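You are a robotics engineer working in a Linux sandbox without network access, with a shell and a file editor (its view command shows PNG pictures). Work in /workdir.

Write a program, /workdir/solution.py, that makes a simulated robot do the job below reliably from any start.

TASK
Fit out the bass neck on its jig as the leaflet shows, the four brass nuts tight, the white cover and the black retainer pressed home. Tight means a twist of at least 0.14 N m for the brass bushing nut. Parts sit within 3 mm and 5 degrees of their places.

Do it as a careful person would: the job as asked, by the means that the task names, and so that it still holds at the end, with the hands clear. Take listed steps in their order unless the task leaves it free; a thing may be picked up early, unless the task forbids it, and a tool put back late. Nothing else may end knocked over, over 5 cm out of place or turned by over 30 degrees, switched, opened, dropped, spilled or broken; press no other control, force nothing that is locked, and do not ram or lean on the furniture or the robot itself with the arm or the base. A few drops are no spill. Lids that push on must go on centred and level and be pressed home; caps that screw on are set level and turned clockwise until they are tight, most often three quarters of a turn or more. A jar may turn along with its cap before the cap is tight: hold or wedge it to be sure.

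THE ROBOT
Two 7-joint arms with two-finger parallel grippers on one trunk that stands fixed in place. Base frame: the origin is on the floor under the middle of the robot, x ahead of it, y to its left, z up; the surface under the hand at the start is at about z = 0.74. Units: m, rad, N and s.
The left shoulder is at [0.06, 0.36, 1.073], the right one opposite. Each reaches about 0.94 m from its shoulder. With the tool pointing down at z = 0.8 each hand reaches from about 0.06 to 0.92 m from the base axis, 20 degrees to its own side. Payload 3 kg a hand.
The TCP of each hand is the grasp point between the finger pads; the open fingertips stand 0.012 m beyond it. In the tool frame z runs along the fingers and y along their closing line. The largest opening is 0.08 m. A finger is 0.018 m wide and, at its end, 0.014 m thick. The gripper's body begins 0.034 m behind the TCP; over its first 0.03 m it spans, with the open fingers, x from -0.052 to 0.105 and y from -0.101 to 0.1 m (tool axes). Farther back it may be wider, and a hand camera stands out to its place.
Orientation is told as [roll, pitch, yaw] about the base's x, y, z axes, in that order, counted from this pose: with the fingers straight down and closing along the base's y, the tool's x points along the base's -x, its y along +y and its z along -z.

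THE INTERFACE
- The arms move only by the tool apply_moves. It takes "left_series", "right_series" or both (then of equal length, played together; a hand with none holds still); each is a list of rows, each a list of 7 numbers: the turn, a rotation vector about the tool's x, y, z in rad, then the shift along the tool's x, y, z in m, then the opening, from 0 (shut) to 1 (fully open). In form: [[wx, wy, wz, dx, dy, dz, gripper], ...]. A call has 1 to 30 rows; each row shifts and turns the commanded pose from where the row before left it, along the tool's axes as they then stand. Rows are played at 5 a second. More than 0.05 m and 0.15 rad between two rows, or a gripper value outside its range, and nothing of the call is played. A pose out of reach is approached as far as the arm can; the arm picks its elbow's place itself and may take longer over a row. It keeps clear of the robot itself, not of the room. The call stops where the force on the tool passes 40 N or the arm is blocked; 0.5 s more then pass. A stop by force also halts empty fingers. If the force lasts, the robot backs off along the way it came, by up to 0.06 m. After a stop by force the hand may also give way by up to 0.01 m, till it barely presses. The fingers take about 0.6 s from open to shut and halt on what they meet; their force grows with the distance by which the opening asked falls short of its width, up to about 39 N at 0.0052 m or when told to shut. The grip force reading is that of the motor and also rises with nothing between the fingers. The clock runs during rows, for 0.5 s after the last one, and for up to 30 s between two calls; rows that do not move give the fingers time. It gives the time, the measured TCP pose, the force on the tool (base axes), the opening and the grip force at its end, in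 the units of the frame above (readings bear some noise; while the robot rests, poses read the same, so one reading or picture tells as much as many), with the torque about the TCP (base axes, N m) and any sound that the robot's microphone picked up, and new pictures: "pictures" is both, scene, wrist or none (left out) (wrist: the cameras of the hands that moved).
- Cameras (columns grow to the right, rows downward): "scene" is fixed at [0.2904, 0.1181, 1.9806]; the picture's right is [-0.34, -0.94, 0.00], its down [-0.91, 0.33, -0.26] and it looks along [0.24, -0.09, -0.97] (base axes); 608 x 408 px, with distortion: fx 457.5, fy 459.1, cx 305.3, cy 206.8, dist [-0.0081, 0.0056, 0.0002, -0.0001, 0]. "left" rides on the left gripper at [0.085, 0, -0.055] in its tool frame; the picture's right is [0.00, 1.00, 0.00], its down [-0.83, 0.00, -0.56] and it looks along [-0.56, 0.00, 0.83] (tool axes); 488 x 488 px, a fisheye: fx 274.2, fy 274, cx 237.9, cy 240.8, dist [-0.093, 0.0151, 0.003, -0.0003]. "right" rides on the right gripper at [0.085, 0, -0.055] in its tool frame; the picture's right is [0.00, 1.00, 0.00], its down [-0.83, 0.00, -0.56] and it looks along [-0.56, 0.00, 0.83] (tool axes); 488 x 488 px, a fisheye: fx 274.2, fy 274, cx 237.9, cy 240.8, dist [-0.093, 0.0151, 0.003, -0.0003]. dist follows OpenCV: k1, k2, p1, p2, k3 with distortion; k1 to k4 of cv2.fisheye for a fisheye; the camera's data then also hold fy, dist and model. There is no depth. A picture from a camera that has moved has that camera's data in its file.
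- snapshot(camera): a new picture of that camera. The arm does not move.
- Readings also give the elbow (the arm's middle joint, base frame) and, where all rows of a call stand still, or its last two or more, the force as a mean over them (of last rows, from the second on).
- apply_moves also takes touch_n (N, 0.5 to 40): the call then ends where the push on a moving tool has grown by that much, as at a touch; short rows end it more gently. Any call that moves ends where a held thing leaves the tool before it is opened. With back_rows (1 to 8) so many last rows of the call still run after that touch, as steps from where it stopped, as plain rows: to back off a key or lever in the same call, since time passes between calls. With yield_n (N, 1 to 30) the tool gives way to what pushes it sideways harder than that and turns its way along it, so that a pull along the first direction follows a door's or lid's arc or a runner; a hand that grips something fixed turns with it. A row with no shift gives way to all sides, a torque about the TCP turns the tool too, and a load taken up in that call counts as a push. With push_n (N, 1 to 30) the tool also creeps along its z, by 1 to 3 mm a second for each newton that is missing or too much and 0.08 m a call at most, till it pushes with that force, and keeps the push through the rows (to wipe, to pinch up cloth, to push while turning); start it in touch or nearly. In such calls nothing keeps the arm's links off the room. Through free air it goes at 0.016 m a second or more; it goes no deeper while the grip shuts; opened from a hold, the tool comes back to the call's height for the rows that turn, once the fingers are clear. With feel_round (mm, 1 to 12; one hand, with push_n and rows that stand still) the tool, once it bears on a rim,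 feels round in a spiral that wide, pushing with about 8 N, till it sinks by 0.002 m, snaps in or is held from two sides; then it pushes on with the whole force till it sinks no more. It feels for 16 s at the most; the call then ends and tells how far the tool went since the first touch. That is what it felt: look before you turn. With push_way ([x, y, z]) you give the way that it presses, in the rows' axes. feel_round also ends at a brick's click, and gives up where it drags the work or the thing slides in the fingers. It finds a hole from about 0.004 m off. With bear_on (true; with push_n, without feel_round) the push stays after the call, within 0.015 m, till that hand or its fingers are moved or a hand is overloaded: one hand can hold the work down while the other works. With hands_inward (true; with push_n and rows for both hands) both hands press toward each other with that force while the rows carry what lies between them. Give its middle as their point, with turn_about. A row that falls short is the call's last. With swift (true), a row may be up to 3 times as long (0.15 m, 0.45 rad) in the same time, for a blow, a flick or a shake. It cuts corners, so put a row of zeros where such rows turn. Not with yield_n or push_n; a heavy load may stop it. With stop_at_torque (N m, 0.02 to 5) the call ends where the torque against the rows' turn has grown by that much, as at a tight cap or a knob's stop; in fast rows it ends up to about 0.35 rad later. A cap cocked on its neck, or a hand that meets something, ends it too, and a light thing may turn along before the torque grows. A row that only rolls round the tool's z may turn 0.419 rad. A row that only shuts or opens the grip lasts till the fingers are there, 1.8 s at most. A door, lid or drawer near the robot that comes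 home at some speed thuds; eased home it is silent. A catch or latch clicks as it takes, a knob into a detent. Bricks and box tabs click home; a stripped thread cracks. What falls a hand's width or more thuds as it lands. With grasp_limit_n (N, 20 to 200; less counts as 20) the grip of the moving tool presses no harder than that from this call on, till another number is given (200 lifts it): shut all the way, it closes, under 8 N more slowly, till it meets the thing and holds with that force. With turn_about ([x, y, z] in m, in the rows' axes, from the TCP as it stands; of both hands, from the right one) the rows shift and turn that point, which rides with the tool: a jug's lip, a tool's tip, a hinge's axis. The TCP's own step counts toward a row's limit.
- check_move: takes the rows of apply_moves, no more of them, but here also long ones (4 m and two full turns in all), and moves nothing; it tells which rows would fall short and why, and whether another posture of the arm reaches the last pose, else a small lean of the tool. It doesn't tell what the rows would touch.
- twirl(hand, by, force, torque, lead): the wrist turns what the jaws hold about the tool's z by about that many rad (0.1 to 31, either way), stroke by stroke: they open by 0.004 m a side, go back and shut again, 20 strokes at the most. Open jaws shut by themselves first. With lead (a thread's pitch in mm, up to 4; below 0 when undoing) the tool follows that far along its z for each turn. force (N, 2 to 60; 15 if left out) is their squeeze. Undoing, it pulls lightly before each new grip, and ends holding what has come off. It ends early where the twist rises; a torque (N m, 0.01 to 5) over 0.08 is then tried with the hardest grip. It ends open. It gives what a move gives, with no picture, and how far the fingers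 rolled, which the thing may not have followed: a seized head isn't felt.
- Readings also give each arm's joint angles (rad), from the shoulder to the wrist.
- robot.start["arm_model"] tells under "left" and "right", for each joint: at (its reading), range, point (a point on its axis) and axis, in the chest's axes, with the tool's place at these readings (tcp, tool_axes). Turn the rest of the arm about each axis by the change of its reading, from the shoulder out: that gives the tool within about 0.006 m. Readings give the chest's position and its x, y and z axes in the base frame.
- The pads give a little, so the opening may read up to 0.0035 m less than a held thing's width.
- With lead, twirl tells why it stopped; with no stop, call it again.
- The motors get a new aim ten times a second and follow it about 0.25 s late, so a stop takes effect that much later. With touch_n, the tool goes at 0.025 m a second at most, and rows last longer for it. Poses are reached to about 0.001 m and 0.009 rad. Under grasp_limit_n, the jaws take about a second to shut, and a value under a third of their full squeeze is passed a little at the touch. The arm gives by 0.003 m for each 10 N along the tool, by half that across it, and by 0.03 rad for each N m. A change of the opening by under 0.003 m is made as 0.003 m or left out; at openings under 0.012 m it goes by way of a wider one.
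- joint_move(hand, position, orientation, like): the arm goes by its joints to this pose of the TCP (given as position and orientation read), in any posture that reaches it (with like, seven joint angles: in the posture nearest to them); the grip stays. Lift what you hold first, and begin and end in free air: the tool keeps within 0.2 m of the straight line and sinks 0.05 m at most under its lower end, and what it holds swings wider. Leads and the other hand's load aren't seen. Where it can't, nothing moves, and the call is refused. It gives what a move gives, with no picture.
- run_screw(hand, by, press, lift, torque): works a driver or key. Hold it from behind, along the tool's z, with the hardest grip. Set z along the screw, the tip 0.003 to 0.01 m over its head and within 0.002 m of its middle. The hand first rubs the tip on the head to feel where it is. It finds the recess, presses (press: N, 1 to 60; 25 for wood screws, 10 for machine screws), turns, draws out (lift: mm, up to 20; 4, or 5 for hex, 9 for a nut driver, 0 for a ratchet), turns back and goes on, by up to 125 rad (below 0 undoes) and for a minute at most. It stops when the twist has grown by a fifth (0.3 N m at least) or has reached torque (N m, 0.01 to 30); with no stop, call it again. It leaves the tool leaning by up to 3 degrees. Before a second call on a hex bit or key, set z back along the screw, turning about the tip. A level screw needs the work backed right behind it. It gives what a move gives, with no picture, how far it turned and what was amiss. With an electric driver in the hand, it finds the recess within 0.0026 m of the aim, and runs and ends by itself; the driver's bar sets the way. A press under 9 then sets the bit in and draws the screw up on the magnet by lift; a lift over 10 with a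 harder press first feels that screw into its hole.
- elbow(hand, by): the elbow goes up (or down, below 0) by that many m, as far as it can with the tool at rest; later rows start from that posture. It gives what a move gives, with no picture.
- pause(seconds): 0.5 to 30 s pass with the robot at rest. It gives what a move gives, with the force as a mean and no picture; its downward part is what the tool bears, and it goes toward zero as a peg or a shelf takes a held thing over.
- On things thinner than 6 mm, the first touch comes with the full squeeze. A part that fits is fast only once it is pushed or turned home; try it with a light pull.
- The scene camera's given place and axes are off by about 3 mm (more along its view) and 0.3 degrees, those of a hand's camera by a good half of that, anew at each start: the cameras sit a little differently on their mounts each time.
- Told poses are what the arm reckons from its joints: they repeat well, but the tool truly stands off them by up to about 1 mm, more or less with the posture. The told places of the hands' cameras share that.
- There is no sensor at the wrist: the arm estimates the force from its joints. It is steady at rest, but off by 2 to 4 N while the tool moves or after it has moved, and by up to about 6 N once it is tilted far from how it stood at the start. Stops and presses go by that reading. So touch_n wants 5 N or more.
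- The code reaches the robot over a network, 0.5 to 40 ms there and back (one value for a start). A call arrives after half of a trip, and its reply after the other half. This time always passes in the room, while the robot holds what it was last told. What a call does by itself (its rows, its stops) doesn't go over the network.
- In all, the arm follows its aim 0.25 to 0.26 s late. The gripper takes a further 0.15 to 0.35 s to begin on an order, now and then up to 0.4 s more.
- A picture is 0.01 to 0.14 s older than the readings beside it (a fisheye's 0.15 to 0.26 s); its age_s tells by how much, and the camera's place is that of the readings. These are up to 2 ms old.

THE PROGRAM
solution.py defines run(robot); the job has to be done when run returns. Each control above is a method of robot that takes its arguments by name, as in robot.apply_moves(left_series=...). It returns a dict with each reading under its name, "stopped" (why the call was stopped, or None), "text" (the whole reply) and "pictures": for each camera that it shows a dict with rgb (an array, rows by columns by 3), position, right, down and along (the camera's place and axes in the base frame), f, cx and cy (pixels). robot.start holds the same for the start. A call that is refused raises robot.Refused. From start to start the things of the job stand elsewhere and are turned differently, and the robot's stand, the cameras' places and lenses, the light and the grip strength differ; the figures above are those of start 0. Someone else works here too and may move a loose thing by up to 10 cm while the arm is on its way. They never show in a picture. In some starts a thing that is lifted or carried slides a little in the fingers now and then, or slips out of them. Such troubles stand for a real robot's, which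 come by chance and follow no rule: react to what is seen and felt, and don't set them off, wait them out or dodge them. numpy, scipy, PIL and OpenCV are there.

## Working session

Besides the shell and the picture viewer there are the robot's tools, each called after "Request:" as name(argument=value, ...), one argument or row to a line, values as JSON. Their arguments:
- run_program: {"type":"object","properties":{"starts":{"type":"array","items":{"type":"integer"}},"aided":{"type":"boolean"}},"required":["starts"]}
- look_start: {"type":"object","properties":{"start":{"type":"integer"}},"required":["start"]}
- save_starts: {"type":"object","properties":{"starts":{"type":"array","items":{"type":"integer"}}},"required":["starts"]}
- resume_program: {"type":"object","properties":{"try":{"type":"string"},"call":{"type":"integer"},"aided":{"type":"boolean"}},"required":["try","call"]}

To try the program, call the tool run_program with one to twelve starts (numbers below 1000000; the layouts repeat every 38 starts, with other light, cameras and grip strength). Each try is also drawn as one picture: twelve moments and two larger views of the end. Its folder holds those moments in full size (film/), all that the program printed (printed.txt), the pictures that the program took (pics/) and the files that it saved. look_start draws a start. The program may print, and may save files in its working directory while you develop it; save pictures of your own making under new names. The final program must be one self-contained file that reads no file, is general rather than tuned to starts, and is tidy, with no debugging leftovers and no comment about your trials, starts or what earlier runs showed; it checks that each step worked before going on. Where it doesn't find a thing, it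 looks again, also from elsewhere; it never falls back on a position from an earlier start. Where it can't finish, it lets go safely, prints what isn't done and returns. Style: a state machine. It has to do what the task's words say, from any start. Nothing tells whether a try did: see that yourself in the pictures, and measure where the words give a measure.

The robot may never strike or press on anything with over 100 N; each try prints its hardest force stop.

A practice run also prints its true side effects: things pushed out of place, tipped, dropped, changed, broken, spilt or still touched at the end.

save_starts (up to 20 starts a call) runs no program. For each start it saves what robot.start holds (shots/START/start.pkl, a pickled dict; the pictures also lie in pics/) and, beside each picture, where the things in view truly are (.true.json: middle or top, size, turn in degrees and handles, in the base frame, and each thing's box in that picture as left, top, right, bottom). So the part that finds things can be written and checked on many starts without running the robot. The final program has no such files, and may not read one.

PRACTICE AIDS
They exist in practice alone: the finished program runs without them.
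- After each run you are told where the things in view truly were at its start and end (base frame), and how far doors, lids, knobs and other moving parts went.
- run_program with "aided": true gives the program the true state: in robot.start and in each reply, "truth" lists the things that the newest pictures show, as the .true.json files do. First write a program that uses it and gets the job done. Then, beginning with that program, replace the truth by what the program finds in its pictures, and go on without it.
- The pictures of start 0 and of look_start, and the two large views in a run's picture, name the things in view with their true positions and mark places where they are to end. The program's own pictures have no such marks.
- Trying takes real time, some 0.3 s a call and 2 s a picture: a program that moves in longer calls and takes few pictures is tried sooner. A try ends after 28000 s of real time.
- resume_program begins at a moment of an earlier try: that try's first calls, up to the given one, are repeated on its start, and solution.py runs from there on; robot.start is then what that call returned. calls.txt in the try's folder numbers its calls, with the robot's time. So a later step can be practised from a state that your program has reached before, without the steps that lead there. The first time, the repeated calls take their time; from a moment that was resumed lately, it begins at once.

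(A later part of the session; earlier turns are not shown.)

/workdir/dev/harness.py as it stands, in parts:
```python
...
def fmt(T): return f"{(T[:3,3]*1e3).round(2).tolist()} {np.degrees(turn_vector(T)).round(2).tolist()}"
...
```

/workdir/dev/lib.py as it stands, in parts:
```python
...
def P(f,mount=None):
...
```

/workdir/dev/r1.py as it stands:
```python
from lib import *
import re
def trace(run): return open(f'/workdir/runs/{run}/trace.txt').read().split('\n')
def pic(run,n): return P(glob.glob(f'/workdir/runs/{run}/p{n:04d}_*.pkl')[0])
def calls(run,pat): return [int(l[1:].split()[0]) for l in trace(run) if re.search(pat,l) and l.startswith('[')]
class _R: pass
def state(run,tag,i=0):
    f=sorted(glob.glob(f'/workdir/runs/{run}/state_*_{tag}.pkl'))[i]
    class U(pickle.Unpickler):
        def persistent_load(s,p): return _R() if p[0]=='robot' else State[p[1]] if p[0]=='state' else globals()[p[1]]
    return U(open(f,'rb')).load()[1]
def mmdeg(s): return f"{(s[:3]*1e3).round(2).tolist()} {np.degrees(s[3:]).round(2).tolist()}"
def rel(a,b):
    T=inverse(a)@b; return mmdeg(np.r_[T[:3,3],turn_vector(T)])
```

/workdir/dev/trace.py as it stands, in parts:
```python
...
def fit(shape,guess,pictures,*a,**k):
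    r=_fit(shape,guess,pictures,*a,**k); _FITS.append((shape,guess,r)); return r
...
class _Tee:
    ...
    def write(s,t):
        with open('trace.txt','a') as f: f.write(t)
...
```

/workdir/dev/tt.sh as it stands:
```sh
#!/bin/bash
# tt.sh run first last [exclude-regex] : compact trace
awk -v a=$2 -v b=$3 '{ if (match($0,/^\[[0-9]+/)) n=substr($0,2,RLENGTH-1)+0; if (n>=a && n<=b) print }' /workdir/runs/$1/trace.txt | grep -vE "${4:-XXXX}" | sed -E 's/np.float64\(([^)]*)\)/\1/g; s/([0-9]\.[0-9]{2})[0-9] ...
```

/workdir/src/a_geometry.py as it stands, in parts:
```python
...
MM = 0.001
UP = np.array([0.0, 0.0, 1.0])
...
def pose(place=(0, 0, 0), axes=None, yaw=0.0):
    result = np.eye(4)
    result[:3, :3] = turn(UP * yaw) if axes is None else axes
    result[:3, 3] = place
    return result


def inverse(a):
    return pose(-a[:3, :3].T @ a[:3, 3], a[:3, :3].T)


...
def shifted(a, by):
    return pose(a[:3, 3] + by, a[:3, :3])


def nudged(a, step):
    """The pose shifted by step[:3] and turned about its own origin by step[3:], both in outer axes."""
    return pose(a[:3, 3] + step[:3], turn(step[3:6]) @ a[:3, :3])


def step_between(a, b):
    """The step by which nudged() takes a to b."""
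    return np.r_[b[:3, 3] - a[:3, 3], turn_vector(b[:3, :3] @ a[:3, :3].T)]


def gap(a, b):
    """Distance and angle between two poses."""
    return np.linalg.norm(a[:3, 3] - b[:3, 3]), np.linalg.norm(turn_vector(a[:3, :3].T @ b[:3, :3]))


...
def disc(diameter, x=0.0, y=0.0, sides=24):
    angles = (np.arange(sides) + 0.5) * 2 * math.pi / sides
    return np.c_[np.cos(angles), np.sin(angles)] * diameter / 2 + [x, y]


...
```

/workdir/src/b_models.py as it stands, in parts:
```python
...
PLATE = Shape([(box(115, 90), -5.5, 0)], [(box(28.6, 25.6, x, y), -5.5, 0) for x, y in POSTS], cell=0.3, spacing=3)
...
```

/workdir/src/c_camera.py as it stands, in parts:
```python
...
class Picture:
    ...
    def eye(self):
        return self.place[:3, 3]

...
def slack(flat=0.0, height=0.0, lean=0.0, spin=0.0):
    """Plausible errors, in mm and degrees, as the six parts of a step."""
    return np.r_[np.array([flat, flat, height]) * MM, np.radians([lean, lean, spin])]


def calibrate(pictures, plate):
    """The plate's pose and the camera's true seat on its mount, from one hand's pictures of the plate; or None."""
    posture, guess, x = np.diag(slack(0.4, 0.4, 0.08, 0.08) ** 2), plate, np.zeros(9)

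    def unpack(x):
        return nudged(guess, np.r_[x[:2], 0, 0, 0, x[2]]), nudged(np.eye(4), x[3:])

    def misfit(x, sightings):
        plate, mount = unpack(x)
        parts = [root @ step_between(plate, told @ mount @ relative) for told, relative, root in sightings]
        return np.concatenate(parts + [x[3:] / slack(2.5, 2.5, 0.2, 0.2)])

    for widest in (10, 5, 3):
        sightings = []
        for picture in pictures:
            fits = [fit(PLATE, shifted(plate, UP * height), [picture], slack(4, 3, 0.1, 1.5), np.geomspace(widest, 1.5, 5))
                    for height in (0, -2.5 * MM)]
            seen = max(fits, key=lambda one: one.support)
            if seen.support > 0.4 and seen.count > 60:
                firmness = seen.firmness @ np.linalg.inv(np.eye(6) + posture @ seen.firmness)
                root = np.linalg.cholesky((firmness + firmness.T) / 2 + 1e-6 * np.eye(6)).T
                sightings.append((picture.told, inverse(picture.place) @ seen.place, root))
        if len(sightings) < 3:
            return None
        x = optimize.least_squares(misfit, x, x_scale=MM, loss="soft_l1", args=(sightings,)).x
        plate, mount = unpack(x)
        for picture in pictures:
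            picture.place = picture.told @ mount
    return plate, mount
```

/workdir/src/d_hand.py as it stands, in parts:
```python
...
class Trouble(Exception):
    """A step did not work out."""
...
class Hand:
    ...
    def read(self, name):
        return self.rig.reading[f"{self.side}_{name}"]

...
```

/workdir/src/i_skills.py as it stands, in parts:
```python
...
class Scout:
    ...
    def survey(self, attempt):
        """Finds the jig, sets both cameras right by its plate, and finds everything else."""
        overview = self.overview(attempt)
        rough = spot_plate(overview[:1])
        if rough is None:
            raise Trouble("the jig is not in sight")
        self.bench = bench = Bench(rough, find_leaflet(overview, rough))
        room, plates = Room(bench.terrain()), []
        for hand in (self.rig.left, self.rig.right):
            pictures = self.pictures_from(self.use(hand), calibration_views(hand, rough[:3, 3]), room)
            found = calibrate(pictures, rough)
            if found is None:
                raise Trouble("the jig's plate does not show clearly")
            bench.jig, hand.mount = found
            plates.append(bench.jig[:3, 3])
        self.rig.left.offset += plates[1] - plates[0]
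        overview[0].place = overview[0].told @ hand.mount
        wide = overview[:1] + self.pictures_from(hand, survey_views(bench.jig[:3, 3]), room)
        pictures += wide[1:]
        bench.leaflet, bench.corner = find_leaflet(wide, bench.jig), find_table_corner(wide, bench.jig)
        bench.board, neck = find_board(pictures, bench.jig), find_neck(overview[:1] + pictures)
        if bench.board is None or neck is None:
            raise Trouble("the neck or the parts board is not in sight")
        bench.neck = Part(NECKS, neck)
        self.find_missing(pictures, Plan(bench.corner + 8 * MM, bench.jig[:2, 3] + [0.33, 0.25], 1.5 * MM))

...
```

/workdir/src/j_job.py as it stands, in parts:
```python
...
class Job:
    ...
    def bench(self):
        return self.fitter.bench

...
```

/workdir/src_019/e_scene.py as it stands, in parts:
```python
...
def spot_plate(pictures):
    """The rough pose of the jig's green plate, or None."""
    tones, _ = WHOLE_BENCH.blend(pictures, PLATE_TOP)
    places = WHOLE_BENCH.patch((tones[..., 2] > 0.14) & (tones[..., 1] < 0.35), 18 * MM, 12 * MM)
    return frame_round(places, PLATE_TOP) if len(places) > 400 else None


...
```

```bash
cd /workdir/dev && ls ../runs/ | tr '\n' ' '; cat > c1.py <<'E'
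from r1 import *
import time
runs=[r for r in sorted(os.listdir('/workdir/runs')) if r[:3] in('019','020')]
def sets(run):
    fs=sorted(glob.glob(f'/workdir/runs/{run}/p*.pkl'))[:12]
    V=[P(f,np.eye(4)) for f in fs]
    return V[:2],[v for v in V[2:] if v.side=='left'],[v for v in V[2:] if v.side=='right']
if __name__=='__main__':
  for run in runs:
    o,L,R=sets(run); rough=spot_plate(o[:1])
    st=state(run,'CLEAR'); print(run,'rough',fmt(rough),'jig',fmt(st.bench.jig))
    for nm,V in (('L',L),('R',R)):
        pl,m=calibrate(V,rough)
        F=[fit(PLATE,pl,[v],slack(.5,.5,.1,.2),(2,1.5)) for v in V]
        print('  ',nm,fmt(pl),fmt(m),[(round(f.support,2),f.count) for f in F])
E
python3 c1.py
```

```text
002_start1 004_start0 005_start9 006_start0 006_start10 006_start12 006_start15 006_start19 006_start2 006_start20 006_start21 006_start24 006_start27 006_start3 006_start35 007_start5 007_start7 008_start5 008_start7 009_start5 010_start5 011_start7 012_start4 012_start5 012_start7 013_start5 014_start5 015_start5 016_start5 017_start5 018_start10 018_start12 018_start15 018_start18 018_start19 018_start2 018_start20 018_start21 018_start24 018_start25 018_start32 018_start9 019_start4 019_start5 019_start6 019_start7 020_start10 020_start2 020_start20 020_start24 019_start4 rough [614.0, -29.5, 775.5] [0.0, 0.0, -90.0] jig [616.07, -26.74, 775.5] [-0.0, -0.0, -90.26]
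   L [615.47, -26.77, 775.5] [-0.0, -0.0, -90.19] [-0.11, 1.46, 1.11] [-0.05, 0.06, 0.0] [(0.73, 414), (0.75, 388), (0.81, 391), (0.77, 371), (0.75, 376)]
   R [616.07, -26.74, 775.5] [-0.0, -0.0, -90.26] [1.58, 0.28, -2.5] [-0.05, 0.0, -0.02] [(0.75, 414), (0.7, 415), (0.84, 391), (0.76, 371), (0.74, 376)]
019_start5 rough [564.5, 71.0, 775.5] [0.0, 0.0, -90.0] jig [566.18, 72.56, 775.5] [0.0, 0.0, -89.96]
   L [565.06, 72.76, 775.5] [0.0, 0.0, -89.86] [-0.11, 1.03, -0.93] [-0.07, 0.03, -0.01] [(0.77, 414), (0.77, 386), (0.87, 391), (0.79, 371), (0.75, 376)]
   R [566.18, 72.56, 775.5] [0.0, 0.0, -89.96] [-0.71, 0.59, -1.08] [-0.04, -0.03, -0.01] [(0.76, 414), (0.74, 420), (0.84, 391), (0.77, 371), (0.75, 376)]
019_start6 rough [561.5, -79.0, 775.5] [0.0, 0.0, -90.0] jig [564.12, -77.66, 775.5] [0.0, 0.0, -89.86]
   L [565.07, -77.47, 775.5] [-0.0, -0.0, -90.01] [2.0, 1.02, 0.85] [-0.08, 0.08, 0.02] [(0.7, 398), (0.76, 386), (0.77, 391), (0.75, 371), (0.72, 376)]
   R [564.12, -77.66, 775.5] [0.0, 0.0, -89.86] [-0.23, 1.15, -0.86] [0.01, 0.05, -0.0] [(0.7, 414), (0.71, 420), (0.83, 391), (0.77, 371), (0.76, 376)]
019_start7 rough [612.5, -26.5, 775.5] [0.0, 0.0, -90.0] jig [614.23, -26.7, 775.5] [-0.0, -0.0, -90.0]
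   L [614.95, -27.16, 775.5] [0.0, 0.0, -89.86] [0.23, 1.01, -2.77] [-0.03, 0.01, 0.01] [(0.71, 401), (0.71, 404), (0.76, 391), (0.72, 371), (0.7, 376)]
   R [614.23, -26.7, 775.5] [-0.0, -0.0, -90.0] [-0.35, 0.12, 4.39] [-0.02, 0.02, -0.0] [(0.67, 406), (0.74, 388), (0.79, 391), (0.74, 371), (0.73, 376)]
020_start10 rough [663.5, 69.5, 775.5] [0.0, 0.0, -90.0] jig [664.88, 73.59, 775.5] [-0.0, -0.0, -90.06]
   L [664.93, 72.8, 775.5] [0.0, 0.0, -89.96] [-0.83, 0.19, 0.79] [-0.03, 0.03, 0.0] [(0.76, 414), (0.75, 388), (0.84, 391), (0.78, 371), (0.78, 376)]
   R [664.88, 73.59, 775.5] [-0.0, -0.0, -90.06] [0.63, -0.27, -1.59] [-0.04, -0.01, 0.03] [(0.72, 383), (0.73, 420), (0.85, 391), (0.74, 371), (0.77, 376)]
020_start2 rough [612.5, -28.0, 775.5] [0.0, 0.0, -90.0] jig [614.81, -27.01, 775.5] [0.0, 0.0, -89.98]
   L [615.02, -27.07, 775.5] [-0.0, -0.0, -90.06] [-1.1, -0.2, 1.02] [-0.05, 0.06, 0.0] [(0.73, 414), (0.78, 399), (0.84, 391), (0.79, 371), (0.78, 376)]
   R [614.81, -27.01, 775.5] [0.0, 0.0, -89.98] [-0.49, -0.01, 3.1] [-0.08, -0.01, -0.0] [(0.71, 407), (0.75, 420), (0.84, 391), (0.75, 371), (0.76, 376)]
020_start20 rough [660.5, -74.5, 775.5] [0.0, 0.0, -90.0] jig [663.81, -75.45, 775.5] [-0.0, -0.0, -90.03]
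   L [664.99, -77.12, 775.5] [0.0, 0.0, -89.87] [0.25, 0.25, -1.74] [-0.08, 0.1, -0.04] [(0.67, 382), (0.77, 398), (0.84, 391), (0.79, 371), (0.78, 376)]
   R [663.81, -75.45, 775.5] [-0.0, -0.0, -90.03] [-1.22, 0.89, -0.12] [0.01, -0.02, -0.0] [(0.74, 402), (0.76, 388), (0.83, 391), (0.75, 371), (0.76, 376)]
020_start24 rough [710.0, 18.5, 775.5] [0.0, 0.0, -90.0] jig [711.96, 19.62, 775.5] [0.0, 0.0, -89.98]
   L [714.69, 22.52, 775.5] [0.0, 0.0, -89.8] [-0.72, 1.27, -0.57] [-0.05, -0.02, -0.01] [(0.71, 393), (0.79, 374), (0.84, 391), (0.78, 371), (0.74, 376)]
   R [711.96, 19.62, 775.5] [0.0, 0.0, -89.98] [-1.41, -2.28, -3.69] [0.0, -0.01, -0.03] [(0.71, 379), (0.5, 413), (0.37, 391), (0.54, 371), (0.76, 376)]
```

```bash
cd /workdir/dev && cat > c2.py <<'E'
from c1 import *
run='020_start24'
o,L,R=sets(run); rough=spot_plate(o[:1]); plate,_=calibrate(L,rough)
for nm,g in (('rough',rough),('left',plate)):
  print(nm)
  for v in R:
    out=[]
    for h in (2.5,0,-2.5,-5):
        f=fit(PLATE,shifted(g,UP*h*MM),[v],slack(4,3,.1,1.5),np.geomspace(10,1.5,5))
        out.append(f"{(step_between(plate,f.place)[:3]*1e3).round(1).tolist()} {f.support:.2f}")
    print('  ',' | '.join(out))
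pl,m=calibrate(R,plate); print(fmt(pl),fmt(m),[round(fit(PLATE,pl,[v],slack(.5,.5,.1,.2),(2,1.5)).support,2) for v in R])
E
python3 c2.py
```

```text
rough
   [0.7, -1.6, -2.1] 0.70 | [-1.0, -1.8, -0.9] 0.51 | [-2.1, -1.7, -1.5] 0.51 | [-3.5, -1.6, -2.0] 0.56
   [-6.1, -0.0, -1.8] 0.51 | [-6.1, -0.3, -1.6] 0.53 | [-5.5, -2.4, 0.7] 0.44 | [-5.5, -3.1, 0.7] 0.39
   [-5.6, -3.2, 4.0] 0.38 | [-3.6, -1.8, 2.3] 0.39 | [-5.9, -2.1, -10.6] 0.39 | [-4.5, -3.3, -8.9] 0.42
   [-3.2, -1.0, 3.8] 0.50 | [-2.7, -1.1, 3.2] 0.51 | [-3.0, -1.0, 3.5] 0.50 | [-0.5, -0.9, -2.1] 0.73
   [-2.0, -2.5, 0.5] 0.54 | [-2.0, -2.5, 0.5] 0.54 | [-4.3, -1.4, -2.4] 0.50 | [-5.6, -1.5, -2.5] 0.48
left
   [0.9, -1.6, -2.3] 0.71 | [0.9, -1.6, -2.3] 0.71 | [0.9, -1.6, -2.3] 0.71 | [0.9, -1.6, -2.3] 0.72
   [2.3, 0.5, -2.6] 0.75 | [2.3, 0.5, -2.6] 0.75 | [2.3, 0.5, -2.7] 0.75 | [2.3, 0.5, -2.7] 0.75
   [0.8, 1.7, -2.4] 0.81 | [0.8, 1.7, -2.4] 0.81 | [0.8, 1.7, -2.4] 0.81 | [0.8, 1.7, -2.4] 0.81
   [-0.2, -1.1, 3.2] 0.50 | [-0.4, -0.9, -2.2] 0.74 | [-0.4, -1.0, -2.3] 0.74 | [-0.4, -1.0, -2.3] 0.74
   [1.8, -1.4, -2.4] 0.77 | [1.8, -1.4, -2.5] 0.77 | [1.8, -1.4, -2.5] 0.77 | [1.9, -1.4, -2.5] 0.77
[715.49, 22.52, 775.5] [0.0, 0.0, -89.98] [1.47, 0.46, -2.43] [-0.04, 0.0, -0.03] [0.71, 0.75, 0.81, 0.74, 0.77]
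```

```bash
cd /workdir && python3 - <<'E'
p='src/c_camera.py'; s=open(p).read()
a=s.index("    for widest in (10, 5, 3):")
s=s[:a]+'''    sideways = [np.r_[side, 0] for side in disc(11, sides=6)]
    for widest, shifts in ((8, [0 * UP] + sideways), (5, [0 * UP, 2.5 * UP, -2.5 * UP]), (3, [0 * UP])):
        sightings = []
        for picture in pictures:
            fits = [fit(PLATE, shifted(plate, shift * MM), [picture], slack(4, 3, 0.1, 1.5), np.geomspace(widest, 1.5, 5))
                    for shift in shifts]
            seen = max(fits, key=lambda one: one.support)
            if seen.support > 0.4 and seen.count > 60:
                firmness = seen.firmness @ np.linalg.inv(np.eye(6) + posture @ seen.firmness)
                root = np.linalg.cholesky((firmness + firmness.T) / 2 + 1e-6 * np.eye(6)).T
                sightings.append((picture.told, inverse(picture.place) @ seen.place, root))
        if len(sightings) < 3:
            return None
        x = optimize.least_squares(misfit, x, x_scale=MM, loss="soft_l1", args=(sightings,)).x
        plate, mount = unpack(x)
        for picture in pictures:
            picture.place = picture.told @ mount
    supports = [fit(PLATE, plate, [picture], slack(0.5, 0.5, 0.1, 0.2), (2, 1.5)).support for picture in pictures]
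    return (plate, mount) if sorted(supports)[1] > 0.75 * max(supports) else None
'''
open(p,'w').write(s)
E
cd dev; cat > c3.py <<'E'
from c1 import *
rng=np.random.default_rng(1)
for run in runs:
    o,L,R=sets(run); st=state(run,'CLEAR'); ref=st.bench.jig if run!='020_start24' else pose([.7155,.0225,.7755],yaw=-math.pi/2)
    out=[]
    for k in range(4):
        for V in (L,R):
            for v in V: v.place=v.told.copy()
            a=rng.uniform(0,6.3); r=rng.uniform(5,10)*MM
            g=nudged(ref,np.r_[r*math.cos(a),r*math.sin(a),0,0,0,rng.uniform(-.03,.03)])
            t=time.time(); f=calibrate(V,g)
            out.append(f"{r*1e3:.0f}:"+('None' if f is None else f"{gap(f[0],ref)[0]*1e3:.1f}"))
    print(run,out,f'{time.time()-t:.1f}s')
E
python3 c3.py
```

```text
019_start4 ['10:0.6', '7:0.0', '7:0.6', '9:0.0', '9:0.6', '6:0.0', '6:0.6', '7:0.0'] 1.4s
019_start5 ['9:None', '6:0.0', '6:1.1', '8:0.0', '8:1.1', '8:0.0', '6:1.1', '8:0.0'] 1.4s
019_start6 ['9:1.0', '6:0.0', '5:1.0', '9:0.0', '5:1.0', '9:0.0', '8:1.0', '6:0.0'] 1.3s
019_start7 ['7:0.9', '8:0.0', '9:2.7', '9:0.0', '5:0.9', '7:0.0', '6:0.9', '6:0.0'] 1.4s
020_start10 ['8:0.8', '8:0.0', '8:0.8', '8:0.0', '6:0.8', '6:0.0', '6:0.8', '8:0.0'] 1.4s
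020_start2 ['9:0.2', '7:0.0', '6:0.2', '7:0.0', '9:0.2', '8:0.0', '8:0.2', '6:0.0'] 1.4s
020_start20 ['9:7.4', '8:0.0', '7:2.0', '6:0.0', '7:2.0', '7:0.0', '8:2.0', '7:0.0'] 1.2s
020_start24 ['10:0.8', '8:0.0', '8:0.8', '10:8.3', '7:0.8', '5:0.0', '6:0.8', '9:0.0'] 1.3s
```

```bash
cd /workdir && python3 - <<'E'
p='src/c_camera.py'; s=open(p).read()
s=s.replace("""    sideways = [np.r_[side, 0] for side in disc(11, sides=6)]
    for widest, shifts in ((8, [0 * UP] + sideways), (5, [0 * UP, 2.5 * UP, -2.5 * UP]), (3, [0 * UP])):
""","""    sideways = [np.array([x, y, 0]) for x in range(-8, 9, 4) for y in range(-8, 9, 4)]
    for widest, shifts in ((8, sideways), (5, [0 * UP, 2.5 * UP, -2.5 * UP]), (3, [0 * UP])):
""")
open(p,'w').write(s)
p='src/i_skills.py'; s=open(p).read()
s=s.replace("""            plates.append(bench.jig[:3, 3])
        self.rig.left.offset += plates[1] - plates[0]
""","""            plates.append(bench.jig[:3, 3])
        if np.linalg.norm(plates[1] - plates[0]) > 3.5 * MM:
            raise Trouble("the two cameras disagree about the jig's place")
        self.rig.left.offset += plates[1] - plates[0]
""")
open(p,'w').write(s)
E
cd dev; python3 c3.py
```

```text
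019_start4 ['10:0.6', '7:0.0', '7:0.6', '9:0.0', '9:0.6', '6:0.0', '6:0.6', '7:0.0'] 3.4s
019_start5 ['9:1.1', '6:0.0', '6:1.1', '8:0.0', '8:1.1', '8:0.0', '6:1.1', '8:0.0'] 3.4s
019_start6 ['9:1.0', '6:0.0', '5:1.0', '9:0.0', '5:1.0', '9:0.0', '8:1.0', '6:0.0'] 3.2s
019_start7 ['7:0.9', '8:0.0', '9:0.9', '9:0.0', '5:0.9', '7:0.0', '6:0.9', '6:0.0'] 2.7s
020_start10 ['8:0.8', '8:0.0', '8:0.8', '8:0.0', '6:0.8', '6:0.0', '6:0.8', '8:0.0'] 2.5s
020_start2 ['9:0.2', '7:0.0', '6:0.2', '7:0.0', '9:0.2', '8:0.0', '8:0.2', '6:0.0'] 2.5s
020_start20 ['9:2.0', '8:0.0', '7:2.0', '6:0.0', '7:2.0', '7:0.0', '8:2.0', '7:0.0'] 2.3s
020_start24 ['10:0.8', '8:0.0', '8:0.8', '10:0.0', '7:0.8', '5:0.0', '6:0.8', '9:0.0'] 2.4s
```

```bash
cd /workdir && dev/tt.sh 020_start10 0 2000 'stroke|STATE NUTS' 150 | head -150
```

```text
[37] found in 26s [('mach' [667 -358 767] 0.7 0) ('mach' [474 -260 767] 0.68 0) ('mach' [437 -138 767] 0.66 0) ('mach' [768 31 767] 0.62 0) ('cove' [5
[41] examine MH [750.67 45.87 739.93] [-0 0 -40.81] -> ['[750.79 45.57 739.97] [-0 0 -40.51]']
[47] examine bone nut [730.65 -34.97 740.08] [-0 -0 166.79] -> ['[730.76 -34.89 740.09] [-0 -0 166.91]']
[51] examine retainer [790.61 -63.19 740.05] [-0 -0 -0] -> ['[790.99 -62.92 740.01] [-0 -0 0]']
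[52] STATE CLEAR real 256
[52] MOVE cover [574 42 745] spot right>right cost 0.8 lean 0,0 w40 p0.7
[54] sure cover [0.73 0.02 0.01] [0 0 0.2] s=0.73 n=169
[57] grasp w 0.039 want 0.0401 miss [-0.13 0 -0.61]
[60] inhand [0.4 0.2 0.1] [-0.1 -0.5 0] s=0.69/0.69 n=135 0.039
[69] examine cover [501.52 -335.62 749.88] [173.66 -46.66 0.45] -> ['[501.35 -335.53 749.99] [173.73 -47.08 -0]']
[69] MOVE MH [768 31 767] spot right>right cost 0.6 lean 10,10 w14 p0.0
[71] sure MH [-0.06 0.72 -0] [0 0 -0.44] s=0.59 n=247
[74] grasp w 0.0131 want 0.0137 miss [-0.22 0 0.01]
[77] inhand [0.2 0.3 -0.3] [0 -0.3 0.8] s=0.55/0.55 n=162 0.0131
[86] examine MH [556.53 -369.18 740.3] [-0.2 -0.01 -30.12] -> ['[555.59 -369.98 740.02] [-0 0 -29.13]']
[87] STATE MACHINE_HEADS real 359
[87] MOVE MH [667 -358 767] seat right>right cost 0.0 lean 0,0 w14 p0.0
[89] sure MH [0.05 -0.59 0.01] [-0 -0 0.36] s=0.61 n=244
[92] grasp w 0.0135 want 0.0137 miss [0.36 0 -0.38]
[95] inhand [-0.2 0.2 -0.1] [0.2 0.5 -0.5] s=0.58/0.58 n=120 0.0135
[104] push 8 {'feel_round': 3} went [-0.4 -1 -5.4] z 798.5 F [-0.8 0.2 1.2] ['it sank and bears again or is held from two sides; the com']
[104] insert True off [0.12 -0.75 -0.01] [-0.27 -0.25 0.1]
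[107] seen_in MH 1/1 True s=0.62 n=210 tones [0.47 0.10 0.02] off [-0.2 -0.5 -0.1] TRUE [0.712 0.04 0.797] -91.0 0
[107] MOVE MH [474 -260 767] seat right>right cost 0.1 lean 0,0 w14 p0.0
[109] sure MH [0.85 -1.32 -0.03] [0 -0 -1.17] s=0.60 n=246
[112] grasp w 0.0131 want 0.0137 miss [-0.75 0 -0.7]
[115] inhand [-0 0.1 0.2] [0.3 0.4 -0.3] s=0.55/0.55 n=158 0.0131
[121] insert True off [0.36 -0.12 0.12] [0.07 -0.07 0.15]
[124] seen_in MH 1/1 True s=0.62 n=215 tones [0.5 0.12 0.03] off [0.3 0.6 -0.1] TRUE [0.618 0.04 0.797] 90.0 0
[124] MOVE MH [437 -138 767] seat right>right cost 0.4 lean 5,5 w14 p0.0
[126] sure MH [0.05 -0.47 -0.02] [-0 -0 -0.19] s=0.61 n=250
[129] grasp w 0.0131 want 0.0137 miss [-0.33 0 0.04]
[132] inhand [-0.2 0.2 0.5] [-0.2 -0.7 -0.1] s=0.60/0.60 n=176 0.0131
[135] insert True off [0.2 0.01 0.02] [-0.17 0.17 -0.13]
[138] seen_in MH 1/1 True s=0.55 n=214 tones [0.41 0.11 0.02] off [0.2 0.3 -2] TRUE [0.712 0.105 0.797] -90.0 0
[138] MOVE MH [576 -381 767] seat right>right cost 0.1 lean 0,0 w14 p0.0
[141] sure MH [0.03 1.15 0.01] [0 -0 -0.52] s=0.58 n=222
[144] grasp w 0.0135 want 0.0137 miss [0.42 0 -0.8]
[148] inhand [-0.7 -0.2 -0.1] [0.1 0.3 1.1] s=0.53/0.53 n=81 0.0135
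[152] insert True off [-0.2 0.22 0.28] [0.12 0.18 0.25]
[155] seen_in MH 1/1 True s=0.60 n=186 tones [0.33 0.11 0.03] off [-0.3 0.2 0.3] TRUE [0.618 0.105 0.797] 90.0 0
[161] seen_in MH 3/3 True s=0.56 n=635 tones [0.43 0.10 0.02] off [0.2 -0.6 -0.6] TRUE [0.712 0.04 0.797] -91.0 0
[161] seen_in MH 3/3 True s=0.62 n=638 tones [0.34 0.10 0.02] off [-0.1 -0.1 -0.5] TRUE [0.618 0.04 0.797] 90.0 0
[161] seen_in MH 3/3 True s=0.67 n=630 tones [0.50 0.10 0.02] off [0.5 0 -0.5] TRUE [0.712 0.105 0.797] -90.0 0
[161] seen_in MH 3/3 True s=0.61 n=639 tones [0.56 0.09 0.02] off [-0.2 -0.3 -0.5] TRUE [0.618 0.105 0.797] 90.0 0
[162] STATE NECK real 564
[162] MOVE neck [505 344 753] seat left>left cost 0.9 lean 0,0 w48 p0.0
[166] neck [0.14 -0.07 -0.12] [-0.01 0.14 0.01] s=0.77 n=697 to goal [-169.74 -23.11 -43.88] [-0.14 -0.09 -1.8]
[170] grasp w 0.0479 want 0.048 miss [-0.45 0 -0.48]
[174] neck [-0.31 -0.11 -0.92] [-1.6 0.59 -0.08] s=0.71 n=649 to goal [-0.54 -0.35 64] [-1.57 0.34 -0.17]
[176] neck [0.21 -0.11 2.55] [-0.47 -0.33 0.05] s=0.71 n=657 to goal [-0.75 0.06 48.43] [-0.43 -0.28 -0.18]
[178] neck [-0.56 -0.3 1.37] [-0.5 0.13 -0.24] s=0.69 n=710 to goal [0.93 -0.32 29.71] [-0.52 0.13 0.04]
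[180] neck [0.36 0.03 0.68] [-0.14 -0.08 0.04] s=0.71 n=705 to goal [-0.02 0.16 25.78] [-0.04 -0.06 -0.04]
[183] neck [-0.24 -0.22 -0.35] [-0.09 -0.24 0.01] s=0.67 n=730 to goal [0.24 -0.25 12.33] [-0.12 -0.3 -0.02]
[192] neck end [-0.24 -0.22 -0.35] [-0.09 -0.24 0.01] s=0.67 n=730 to goal [0.16 -0.48 0.02] [-0.07 0.14 0.09]
[193] STATE WASHERS real 640
[193] MOVE washer [625 -76 757] seat right>right cost 0.4 lean 0,0 w23 p0.3
[195] sure washer [0.25 0.19 0] [-0 -0 0] s=0.74 n=93
[198] grasp w 0.0203 want 0.0226 miss [-0.81 0 0.26]
[201] inhand [-0.7 0.3 -0.3] [-0.4 -0.2 -0] s=0.84/0.84 n=70 0.0203
[208] insert True off [-0.23 0.21 -1.07] [0.02 0.09 -0.15]
[211] seen_in washer 1/1 True s=0.71 n=66 tones [0.41 0.14 -0.00] off [1 -1.3 1.8] TRUE [0.688 0.04 0.8] -36.0 0
[211] MOVE washer [625 -128 757] seat right>right cost 0.1 lean 0,0 w23 p0.0
[213] sure washer [0.06 0.11 0] [-0 -0 0] s=0.74 n=94
[216] grasp w 0.0213 want 0.0226 miss [0.2 0 -0.41]
[219] inhand [0.1 0.3 0] [0.2 -0.4 -0] s=0.77/0.77 n=70 0.0213
[227] insert True off [-0.24 0.09 -0.96] [0.4 -0.01 -0.18]
[230] seen_in washer 1/1 True s=0.68 n=64 tones [0.40 0.12 0.00] off [1.6 0.1 1.8] TRUE [0.642 0.04 0.8] -31.0 0
[230] MOVE washer [625 -232 757] seat right>right cost 0.3 lean 5,5 w23 p0.0
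[232] sure washer [-0.01 0.16 0] [-0 0 0] s=0.73 n=94
[235] grasp w 0.0211 want 0.0226 miss [-0.09 0 -0.05]
[238] inhand [-0.2 0.3 -0.1] [0.4 -0.5 -0] s=0.83/0.83 n=70 0.0211
[244] insert True off [0.36 0.18 -0.37] [0.14 -0.1 0.01]
[247] seen_in washer 1/1 True s=0.69 n=67 tones [0.52 0.12 0.00] off [1.6 -0.1 1.6] TRUE [0.689 0.104 0.8] -40.0 0
[247] MOVE washer [625 -180 757] seat right>right cost 0.1 lean 0,0 w23 p0.0
[249] sure washer [-0.03 0.53 0.01] [-0 -0 0] s=0.72 n=93
[252] grasp w 0.0213 want 0.0226 miss [0.33 0 -0.04]
[255] inhand [-0 0.2 -0] [0.2 -0.5 -0] s=0.88/0.88 n=70 0.0213
[262] insert True off [-0.34 -0.29 -1.19] [-0.12 -0.07 -0.04]
[265] seen_in washer 1/1 True s=0.68 n=66 tones [0.28 0.12 0.00] off [0.8 0.1 -0] TRUE [0.641 0.104 0.8] -16.0 0
[271] anchor [0.32 -0.11 -0.11] [-0.07 -0.07 0.08] s=0.66 n=2405
[271] seen_in washer 3/3 True s=0.68 n=190 tones [0.30 0.11 0.01] off [-0.3 -0.6 -0.3] TRUE [0.689 0.04 0.8] -36.0 0
[271] seen_in washer 3/3 True s=0.65 n=190 tones [0.21 0.11 0.00] off [-0.1 0.1 -0.2] TRUE [0.642 0.04 0.8] -31.0 0
[271] seen_in washer 3/3 True s=0.75 n=195 tones [0.60 0.10 0.00] off [0.3 0.1 0] TRUE [0.689 0.104 0.8] -40.0 0
[271] seen_in washer 3/3 True s=0.74 n=187 tones [0.54 0.09 0.00] off [0.1 -0.4 -0.2] TRUE [0.641 0.104 0.8] -16.0 0
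[272] MOVE nut [510 -80 744] seat right>right cost 0.0 lean 0,0 w19 p0.0
[274] sure nut [0.06 0.11 0.01] [0 0 1.87] s=0.78 n=123
[277] grasp w 0.0182 want 0.019 miss [-0.5 0 -0.11]
[280] inhand [0.3 0.3 0.1] [-0.1 -0.4 0.1] s=0.82/0.82 n=82 0.0182
[282] insert True off [-0.5 -0.02 -0.23] [0.15 0.01 0.2]
[285] seen_in nut 1/1 True s=0.80 n=103 tones [0.17 0.89 0.10] off [-0.2 -0.1 6.2] TRUE [0.689 0.04 0.81] -14.0 0
[343] anchor [0.59 0.08 0.04] [-0.07 -0.12 0.01] s=0.63 n=1525
[343] seen_in nut 3/3 True s=0.65 n=338 tones [0.07 0.85 0.14] off [-0.3 -0.6 -0.6] TRUE [0.689 0.04 0.804] -43.0 0
[344] MOVE nut [547 -165 744] seat right>right cost 0.0 lean 0,0 w19 p0.0
[346] sure nut [0.04 0.19 0.02] [0 -0 -0.43] s=0.79 n=125
[349] grasp w 0.0186 want 0.019 miss [-0.21 0 -0.56]
[352] inhand [-0.2 0.3 -0.1] [0 -0.6 0.3] s=0.89/0.89 n=82 0.0186
[354] insert True off [-0.84 0.43 -0.62] [-0.13 0.19 -0.07]
[357] seen_in nut 1/1 True s=0.83 n=101 tones [0.23 0.87 0.10] off [-0.1 -0.7 5.7] TRUE [0.641 0.04 0.81] -15.0 0
[426] anchor [-0.98 -0.12 -0.09] [0.05 -0.25 0.08] s=0.61 n=2133
[426] seen_in nut 3/3 True s=0.68 n=335 tones [0.07 0.86 0.14] off [-0.6 0.3 -0.3] TRUE [0.641 0.04 0.804] -41.0 0
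[427] MOVE nut [442 -61 744] seat right>right cost 0.2 lean 0,0 w19 p0.0
[429] sure nut [0.11 -0.03 0.01] [0 0 -1.31] s=0.79 n=123
[432] grasp w 0.0184 want 0.019 miss [0.56 0 -0.36]
[435] inhand [0.3 0.3 0.1] [0.1 -0.6 0.2] s=0.84/0.84 n=82 0.0184
[444] insert True off [-0.01 0.51 -0.5] [0.43 -0.11 0.36]
[447] seen_in nut 1/1 True s=0.80 n=100 tones [0.12 0.89 0.05] off [0.1 -0.1 6.1] TRUE [0.689 0.105 0.81] -14.0 0
[513] anchor [-0.17 -0.43 0.09] [0.02 0.19 -0.05] s=0.64 n=2313
[513] seen_in nut 3/3 True s=0.70 n=348 tones [0.27 0.70 0.11] off [-0.5 0.2 -0] TRUE [0.689 0.105 0.804] -42.0 0
[514] MOVE nut [852 -196 744] seat right>right cost 0.8 lean 10,10 w19 p0.0
[516] sure nut [-0.14 0.31 0.02] [0 -0 -1.03] s=0.82 n=123
[521] grasp w 0.0184 want 0.019 miss [0.39 0 -0.28]
[524] inhand [-0.2 0.2 -0.2] [0.2 -0.4 0.6] s=0.91/0.91 n=76 0.0184
[532] insert True off [0.41 0.1 -0.41] [-0.08 -0.06 -0.33]
[535] seen_in nut 1/1 True s=0.89 n=100 tones [0 0.87 0.07] off [-0.4 0.3 6.1] TRUE [0.641 0.105 0.81] 0.0 0
[597] anchor [0.16 0.43 -0.07] [-0.1 -0.03 -0.05] s=0.61 n=2101
[597] seen_in nut 3/3 True s=0.71 n=317 tones [0.28 0.75 0.15] off [-0.6 -0.4 0.1] TRUE [0.641 0.105 0.804] -25.0 0
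[604] anchor [0.15 -0.3 0.2] [0.2 0.21 0.1] s=0.62 n=2467
[604] seen_in nut 3/3 True s=0.73 n=339 tones [0.10 0.74 0.12] off [-0.5 -0.6 0] TRUE [0.689 0.04 0.804] -42.0 0
[604] seen_in nut 3/3 True s=0.77 n=303 tones [0.00 0.81 0.10] off [-0.8 0.1 -0] TRUE [0.641 0.04 0.804] -41.0 0
[604] seen_in nut 3/3 True s=0.68 n=315 tones [-0.05 0.82 0.12] off [-0.6 0.1 -0.2] TRUE [0.689 0.105 0.804] -42.0 0
[604] seen_in nut 3/3 True s=0.71 n=323 tones [0.00 0.82 0.12] off [-0.8 -0.4 -0.3] TRUE [0.641 0.105 0.804] -25.0 0
[605] STATE BONE_NUT real 2160
[605] MOVE bone nut [731 -35 746] seat left>left cost 2.2 lean 0,0 w5 p1.0
[608] sure bone nut [0.27 0.08 -0] [-0 0 0.1] s=0.76 n=96
[611] grasp w 0.004 want 0.005 miss [-0.18 0 -0.32]
[614] inhand [-0.4 0.1 -0.2] [0.2 0.7 0.2] s=0.86/0.86 n=44 0.004
[616] insert True off [-0.12 0 0.17] [0.06 0.24 0.07]
[619] seen_in bone nut 1/1 True s=0.92 n=96 tones [0.81 0.11 0.05] off [-0.2 -0.3 0.2] TRUE [0.664 0.187 0.811] -89.0 0
[620] STATE RETAINER real 2206
[620] MOVE retainer [791 -63 750] seat right>right cost 0.4 lean 5,5 w19 p0.0
[623] sure retainer [-0.21 -0.24 -0] [0 0 0] s=0.51 n=74
[626] grasp w 0.0179 want 0.0188 miss [-0.39 0 -0.18]
[629] inhand [-0.6 0.2 -0.2] [0 -0.6 0] s=0.66/0.66 n=61 0.0179
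[637] insert True off [0.13 0.38 0.21] [0.14 -0.04 0.2]
[640] seen_in retainer 1/1 True s=0.70 n=58 tones [-0.07 0.07 -0] off [0 -0.1 0.2] TRUE [0.665 0.072 0.802] -153.0 0
[643] push 22 {} went [0.1 0.5 -1.5] z 822.0 F [-6.9 -6.4 22.6] ['heard: snap']
[645] seen_in retainer 1/1 True s=0.58 n=52 tones [-0.31 0.09 0] off [-0.4 -0.6 -0.1] TRUE [0.665 0.072 0.8] -153.0 0
[646] STATE COVER real 2264
[646] MOVE cover [501 -336 745] seat right>left cost 1.1 lean 0,0 w40 p0.7
[648] sure cover [0.01 0.11 -0.01] [-0 0 -0.02] s=0.78 n=170
[653] grasp w 0.039 want 0.0401 miss [0 0 -0.45]
[658] inhand [-0.2 0.2 -0] [-0 1.2 -0.6] s=0.60/0.60 n=133 0.039
[663] grasp w 0.0207 want 0.0216 miss [0.06 0 -0.52]
[669] inhand [-0.2 0.1 -0.3] [-0.2 -1.1 -0.4] s=0.82/0.82 n=70 0.0207
[674] push 12 {'feel_round': 2} went [1 0.4 -2.5] z 811.3 F [-4.1 -2 4.9] []
[674] insert True off [1.31 0.69 0.93] [0.18 -0.05 0.03]
[677] seen_in cover 1/1 True s=0.93 n=108 tones [0.80 0.02 0.02] off [-0.9 -0.3 2.7] TRUE [0.665 0.149 0.799] -90.0 0
[682] push 22 {} went [0 0 -0.9] z 815.0 F [-10.5 3.4 22.8] ['heard: snap']
[684] seen_in cover 1/1 True s=0.89 n=126 tones [0.68 0.01 0.02] off [-0.5 0.4 0.5] TRUE [0.665 0.149 0.798] -90.0 0
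```

```bash
cd /workdir && dev/tt.sh 020_start20 0 330 'sure|grasp|inhand' 170 | head -70; ls runs/020_start20/state*pkl
```

```text
[37] found in 29s [('mach' [543 -384 767] 0.67 0) ('mach' [454 -297 767] 0.67 0) ('mach' [763 -111 767] 0.61 0) ('mach' [576 -121 767] 0.59 0) ('cove' [738 -31 745] 0.74 
[41] examine MH [742.55 -99.99 739.89] [-0 0 -28.84] -> ['[742.63 -100.19 739.92] [-0 0 -28.75]']
[45] examine MH [565.93 -141.69 739.86] [-0 -0 65.1] -> ['[565.66 -141.89 739.8] [-0 0 64.84]']
[51] examine bone nut [499.96 -219.37 739.9] [-0 -0 40.74] -> ['[499.78 -219.26 740.09] [-0 -0 40.59]']
[55] examine retainer [669.36 -178.22 761.32] [146.54 -1.14 1.05] -> ['[669.46 -178.15 762.3] [147.37 -0.79 0.66]']
[56] STATE CLEAR real 264
[56] DRAG cover right 0.7 lean 11 by [ 21. -12. 0.]
[63] push 5 {} went [20.1 -13.1 -3.4] z 759.8 F [-0.8 -1 0.6] []
[69] examine cover [757.67 -44.05 739.99] [-0 -0 118.18] -> ['[738.5 -33.02 740.16] [18.52 30.85 115.78]']
[69] MOVE nut [705 -237 752] spot right>right cost 1.1 lean 0,0 w21 p1.1
[86] examine nut [441.2 -395.61 740.24] [0.08 -0.19 29.8] -> ['[441.18 -395 740.05] [-0 -0 30.76]']
[86] MOVE MH [763 -111 767] spot right>right cost 0.1 lean 0,0 w14 p0.0
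[103] examine MH [507.98 -486.34 740.17] [0.04 0.22 0.14] -> ['[508.27 -485.8 739.74] [-0 0 0.25]']
[103] DRAG cover right 0.6 lean 0 by [ 17. -17. 0.]
[108] push 5 {} went [16.2 -16.7 -0.3] z 765.3 F [-3.4 0 5] []
[115] examine cover [754.38 -49.62 740.23] [18.21 31.21 115.47] -> ['[749.67 -40.22 740.3] [17.85 32.35 119.37]']
[115] MOVE cover [752 -39 745] spot right>right cost 1.6 lean 0,30 w40 p0.6
[134] examine cover [696.74 -471.08 740.59] [0.27 -0.27 -150.31] -> ['[696.33 -470.78 739.85] [-0 0 -156.33]']
[135] STATE MACHINE_HEADS real 505
[135] MOVE MH [543 -384 767] seat right>right cost 0.0 lean 0,0 w14 p0.0
[145] insert True off [-0.09 -0.84 0.11] [-0.12 0.17 0.04]
[148] seen_in MH 1/1 True s=0.64 n=213 tones [0.43 0.12 0.02] off [-0.2 -0.4 -0] TRUE [0.712 -0.11 0.797] -91.0 0
[148] MOVE MH [454 -297 767] seat right>right cost 0.1 lean 0,0 w14 p0.0
[160] insert True off [-0.56 -0.3 0.02] [-0.01 -0.02 0.09]
[163] seen_in MH 1/1 True s=0.62 n=213 tones [0.46 0.12 0.02] off [0.1 0.4 -0.1] TRUE [0.619 -0.11 0.797] 91.0 0
[163] MOVE MH [575 -121 767] seat right>right cost 0.1 lean 0,0 w14 p0.0
[177] insert True off [-0.33 0.14 0.45] [-0.17 0.17 0.02]
[180] seen_in MH 1/1 True s=0.61 n=166 tones [0.49 0.11 0.02] off [-1.1 -0.5 0.3] TRUE [0.712 -0.045 0.797] -91.0 0
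[180] MOVE MH [531 -486 766] seat right>right cost 0.1 lean 0,0 w14 p0.0
[194] insert True off [-0.11 -0.37 0.27] [-0.2 0.06 0.21]
[197] seen_in MH 1/1 True s=0.59 n=187 tones [0.31 0.14 0.03] off [0.2 0.4 0.4] TRUE [0.618 -0.045 0.797] 90.0 0
[203] seen_in MH 3/3 True s=0.58 n=635 tones [0.40 0.11 0.02] off [0.1 -0.3 -0.5] TRUE [0.712 -0.11 0.797] -91.0 0
[203] seen_in MH 3/3 False s=0.40 n=653 tones [0.33 0.11 0.02] off [-0.2 -0.2 1.6] 
[207] seen_in MH 2/2 False s=0.34 n=423 tones [0.36 0.11 0.03] off [0.4 0.1 -0.3] 
MACHINE_HEADS: the MH does not lie in its seat as it should
[208] STATE RECOVER real 689
[215] seen_in MH 3/3 False s=0.37 n=653 tones [0.34 0.12 0.03] off [0.2 -0.8 1.5] 
[215] found in 8s []
[215] search_near [ 0.64 -0.108 0.77 ] missing {'MH': 1}
[216] STATE MACHINE_HEADS real 727
[222] seen_in MH 3/3 False s=0.38 n=661 tones [0.46 0.10 0.02] off [-0.1 0.3 0.4] 
[222] found in 8s []
[222] search_near [ 0.617 -0.043 0.797] missing {'MH': 1}
[228] seen_in MH 3/3 True s=0.44 n=659 tones [0.46 0.09 0.02] off [-0.4 0.3 0.5] TRUE [0.623 -0.109 0.805] 90.0 14
[228] found in 0s []
[228] search_near [0.534 0.005 0.776] missing {}
[234] seen_in MH 3/3 True s=0.62 n=635 tones [0.37 0.11 0.03] off [-0.2 -0.2 -0.4] TRUE [0.712 -0.11 0.797] -91.0 0
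[234] seen_in MH 3/3 False s=0.37 n=688 tones [0.34 0.12 0.02] off [-0.4 -0.7 2.7] 
[238] seen_in MH 2/2 False s=0.35 n=422 tones [0.34 0.11 0.02] off [-0.4 0.1 0.5] 
MACHINE_HEADS: the MH does not lie in its seat as it should
[239] STATE RECOVER real 819
[246] seen_in MH 3/3 False s=0.36 n=654 tones [0.33 0.12 0.03] off [0.2 -0.6 1.5] 
[246] found in 7s []
[246] search_near [ 0.64 -0.108 0.77 ] missing {'MH': 1}
[247] STATE MACHINE_HEADS real 858
[253] seen_in MH 3/3 False s=0.38 n=662 tones [0.43 0.10 0.02] off [-0.3 0.2 0.1] 
[253] found in 8s []
[253] search_near [ 0.617 -0.043 0.797] missing {'MH': 1}
[259] seen_in MH 3/3 True s=0.44 n=659 tones [0.51 0.09 0.02] off [-0.3 0.5 -0] TRUE [0.623 -0.109 0.805] 90.0 14
[259] found in 0s []
[259] search_near [0.534 0.005 0.776] missing {}
[265] seen_in MH 3/3 True s=0.61 n=635 tones [0.34 0.11 0.03] off [-0.2 0.1 -0.4] TRUE [0.712 -0.11 0.797] -91.0 0
[265] seen_in MH 3/3 False s=0.40 n=734 tones [0.34 0.12 0.02] off [0 -1.4 2.9] 
[269] seen_in MH 2/2 False s=0.32 n=423 tones [0.31 0.11 0.02] off [0.4 -0.5 -0.3] 
MACHINE_HEADS: the MH does not lie in its seat as it should
[270] STATE RECOVER real 947
[277] seen_in MH 3/3 False s=0.35 n=654 tones [0.40 0.12 0.02] off [0.2 -0.6 1.1] 
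[277] found in 7s []
[277] search_near [ 0.64 -0.108 0.77 ] missing {'MH': 1}
[278] STATE MACHINE_HEADS real 978
runs/020_start20/state_0056_CLEAR.pkl
runs/020_start20/state_0135_MACHINE_HEADS.pkl
runs/020_start20/state_0208_RECOVER.pkl
runs/020_start20/state_0216_MACHINE_HEADS.pkl
runs/020_start20/state_0239_RECOVER.pkl
runs/020_start20/state_0247_MACHINE_HEADS.pkl
runs/020_start20/state_0270_RECOVER.pkl
runs/020_start20/state_0278_MACHINE_HEADS.pkl
runs/020_start20/state_0301_RECOVER.pkl
runs/020_start20/state_0309_MACHINE_HEADS.pkl
runs/020_start20/state_0332_RECOVER.pkl
runs/020_start20/state_0340_MACHINE_HEADS.pkl
runs/020_start20/state_0363_RECOVER.pkl
runs/020_start20/state_0371_MACHINE_HEADS.pkl
runs/020_start20/state_0394_RECOVER.pkl
runs/020_start20/state_0402_MACHINE_HEADS.pkl
runs/020_start20/state_0425_RECOVER.pkl
runs/020_start20/state_0433_MACHINE_HEADS.pkl
runs/020_start20/state_0456_RECOVER.pkl
runs/020_start20/state_0464_MACHINE_HEADS.pkl
runs/020_start20/state_0487_RECOVER.pkl
runs/020_start20/state_0495_MACHINE_HEADS.pkl
runs/020_start20/state_0518_STUCK.pkl
```

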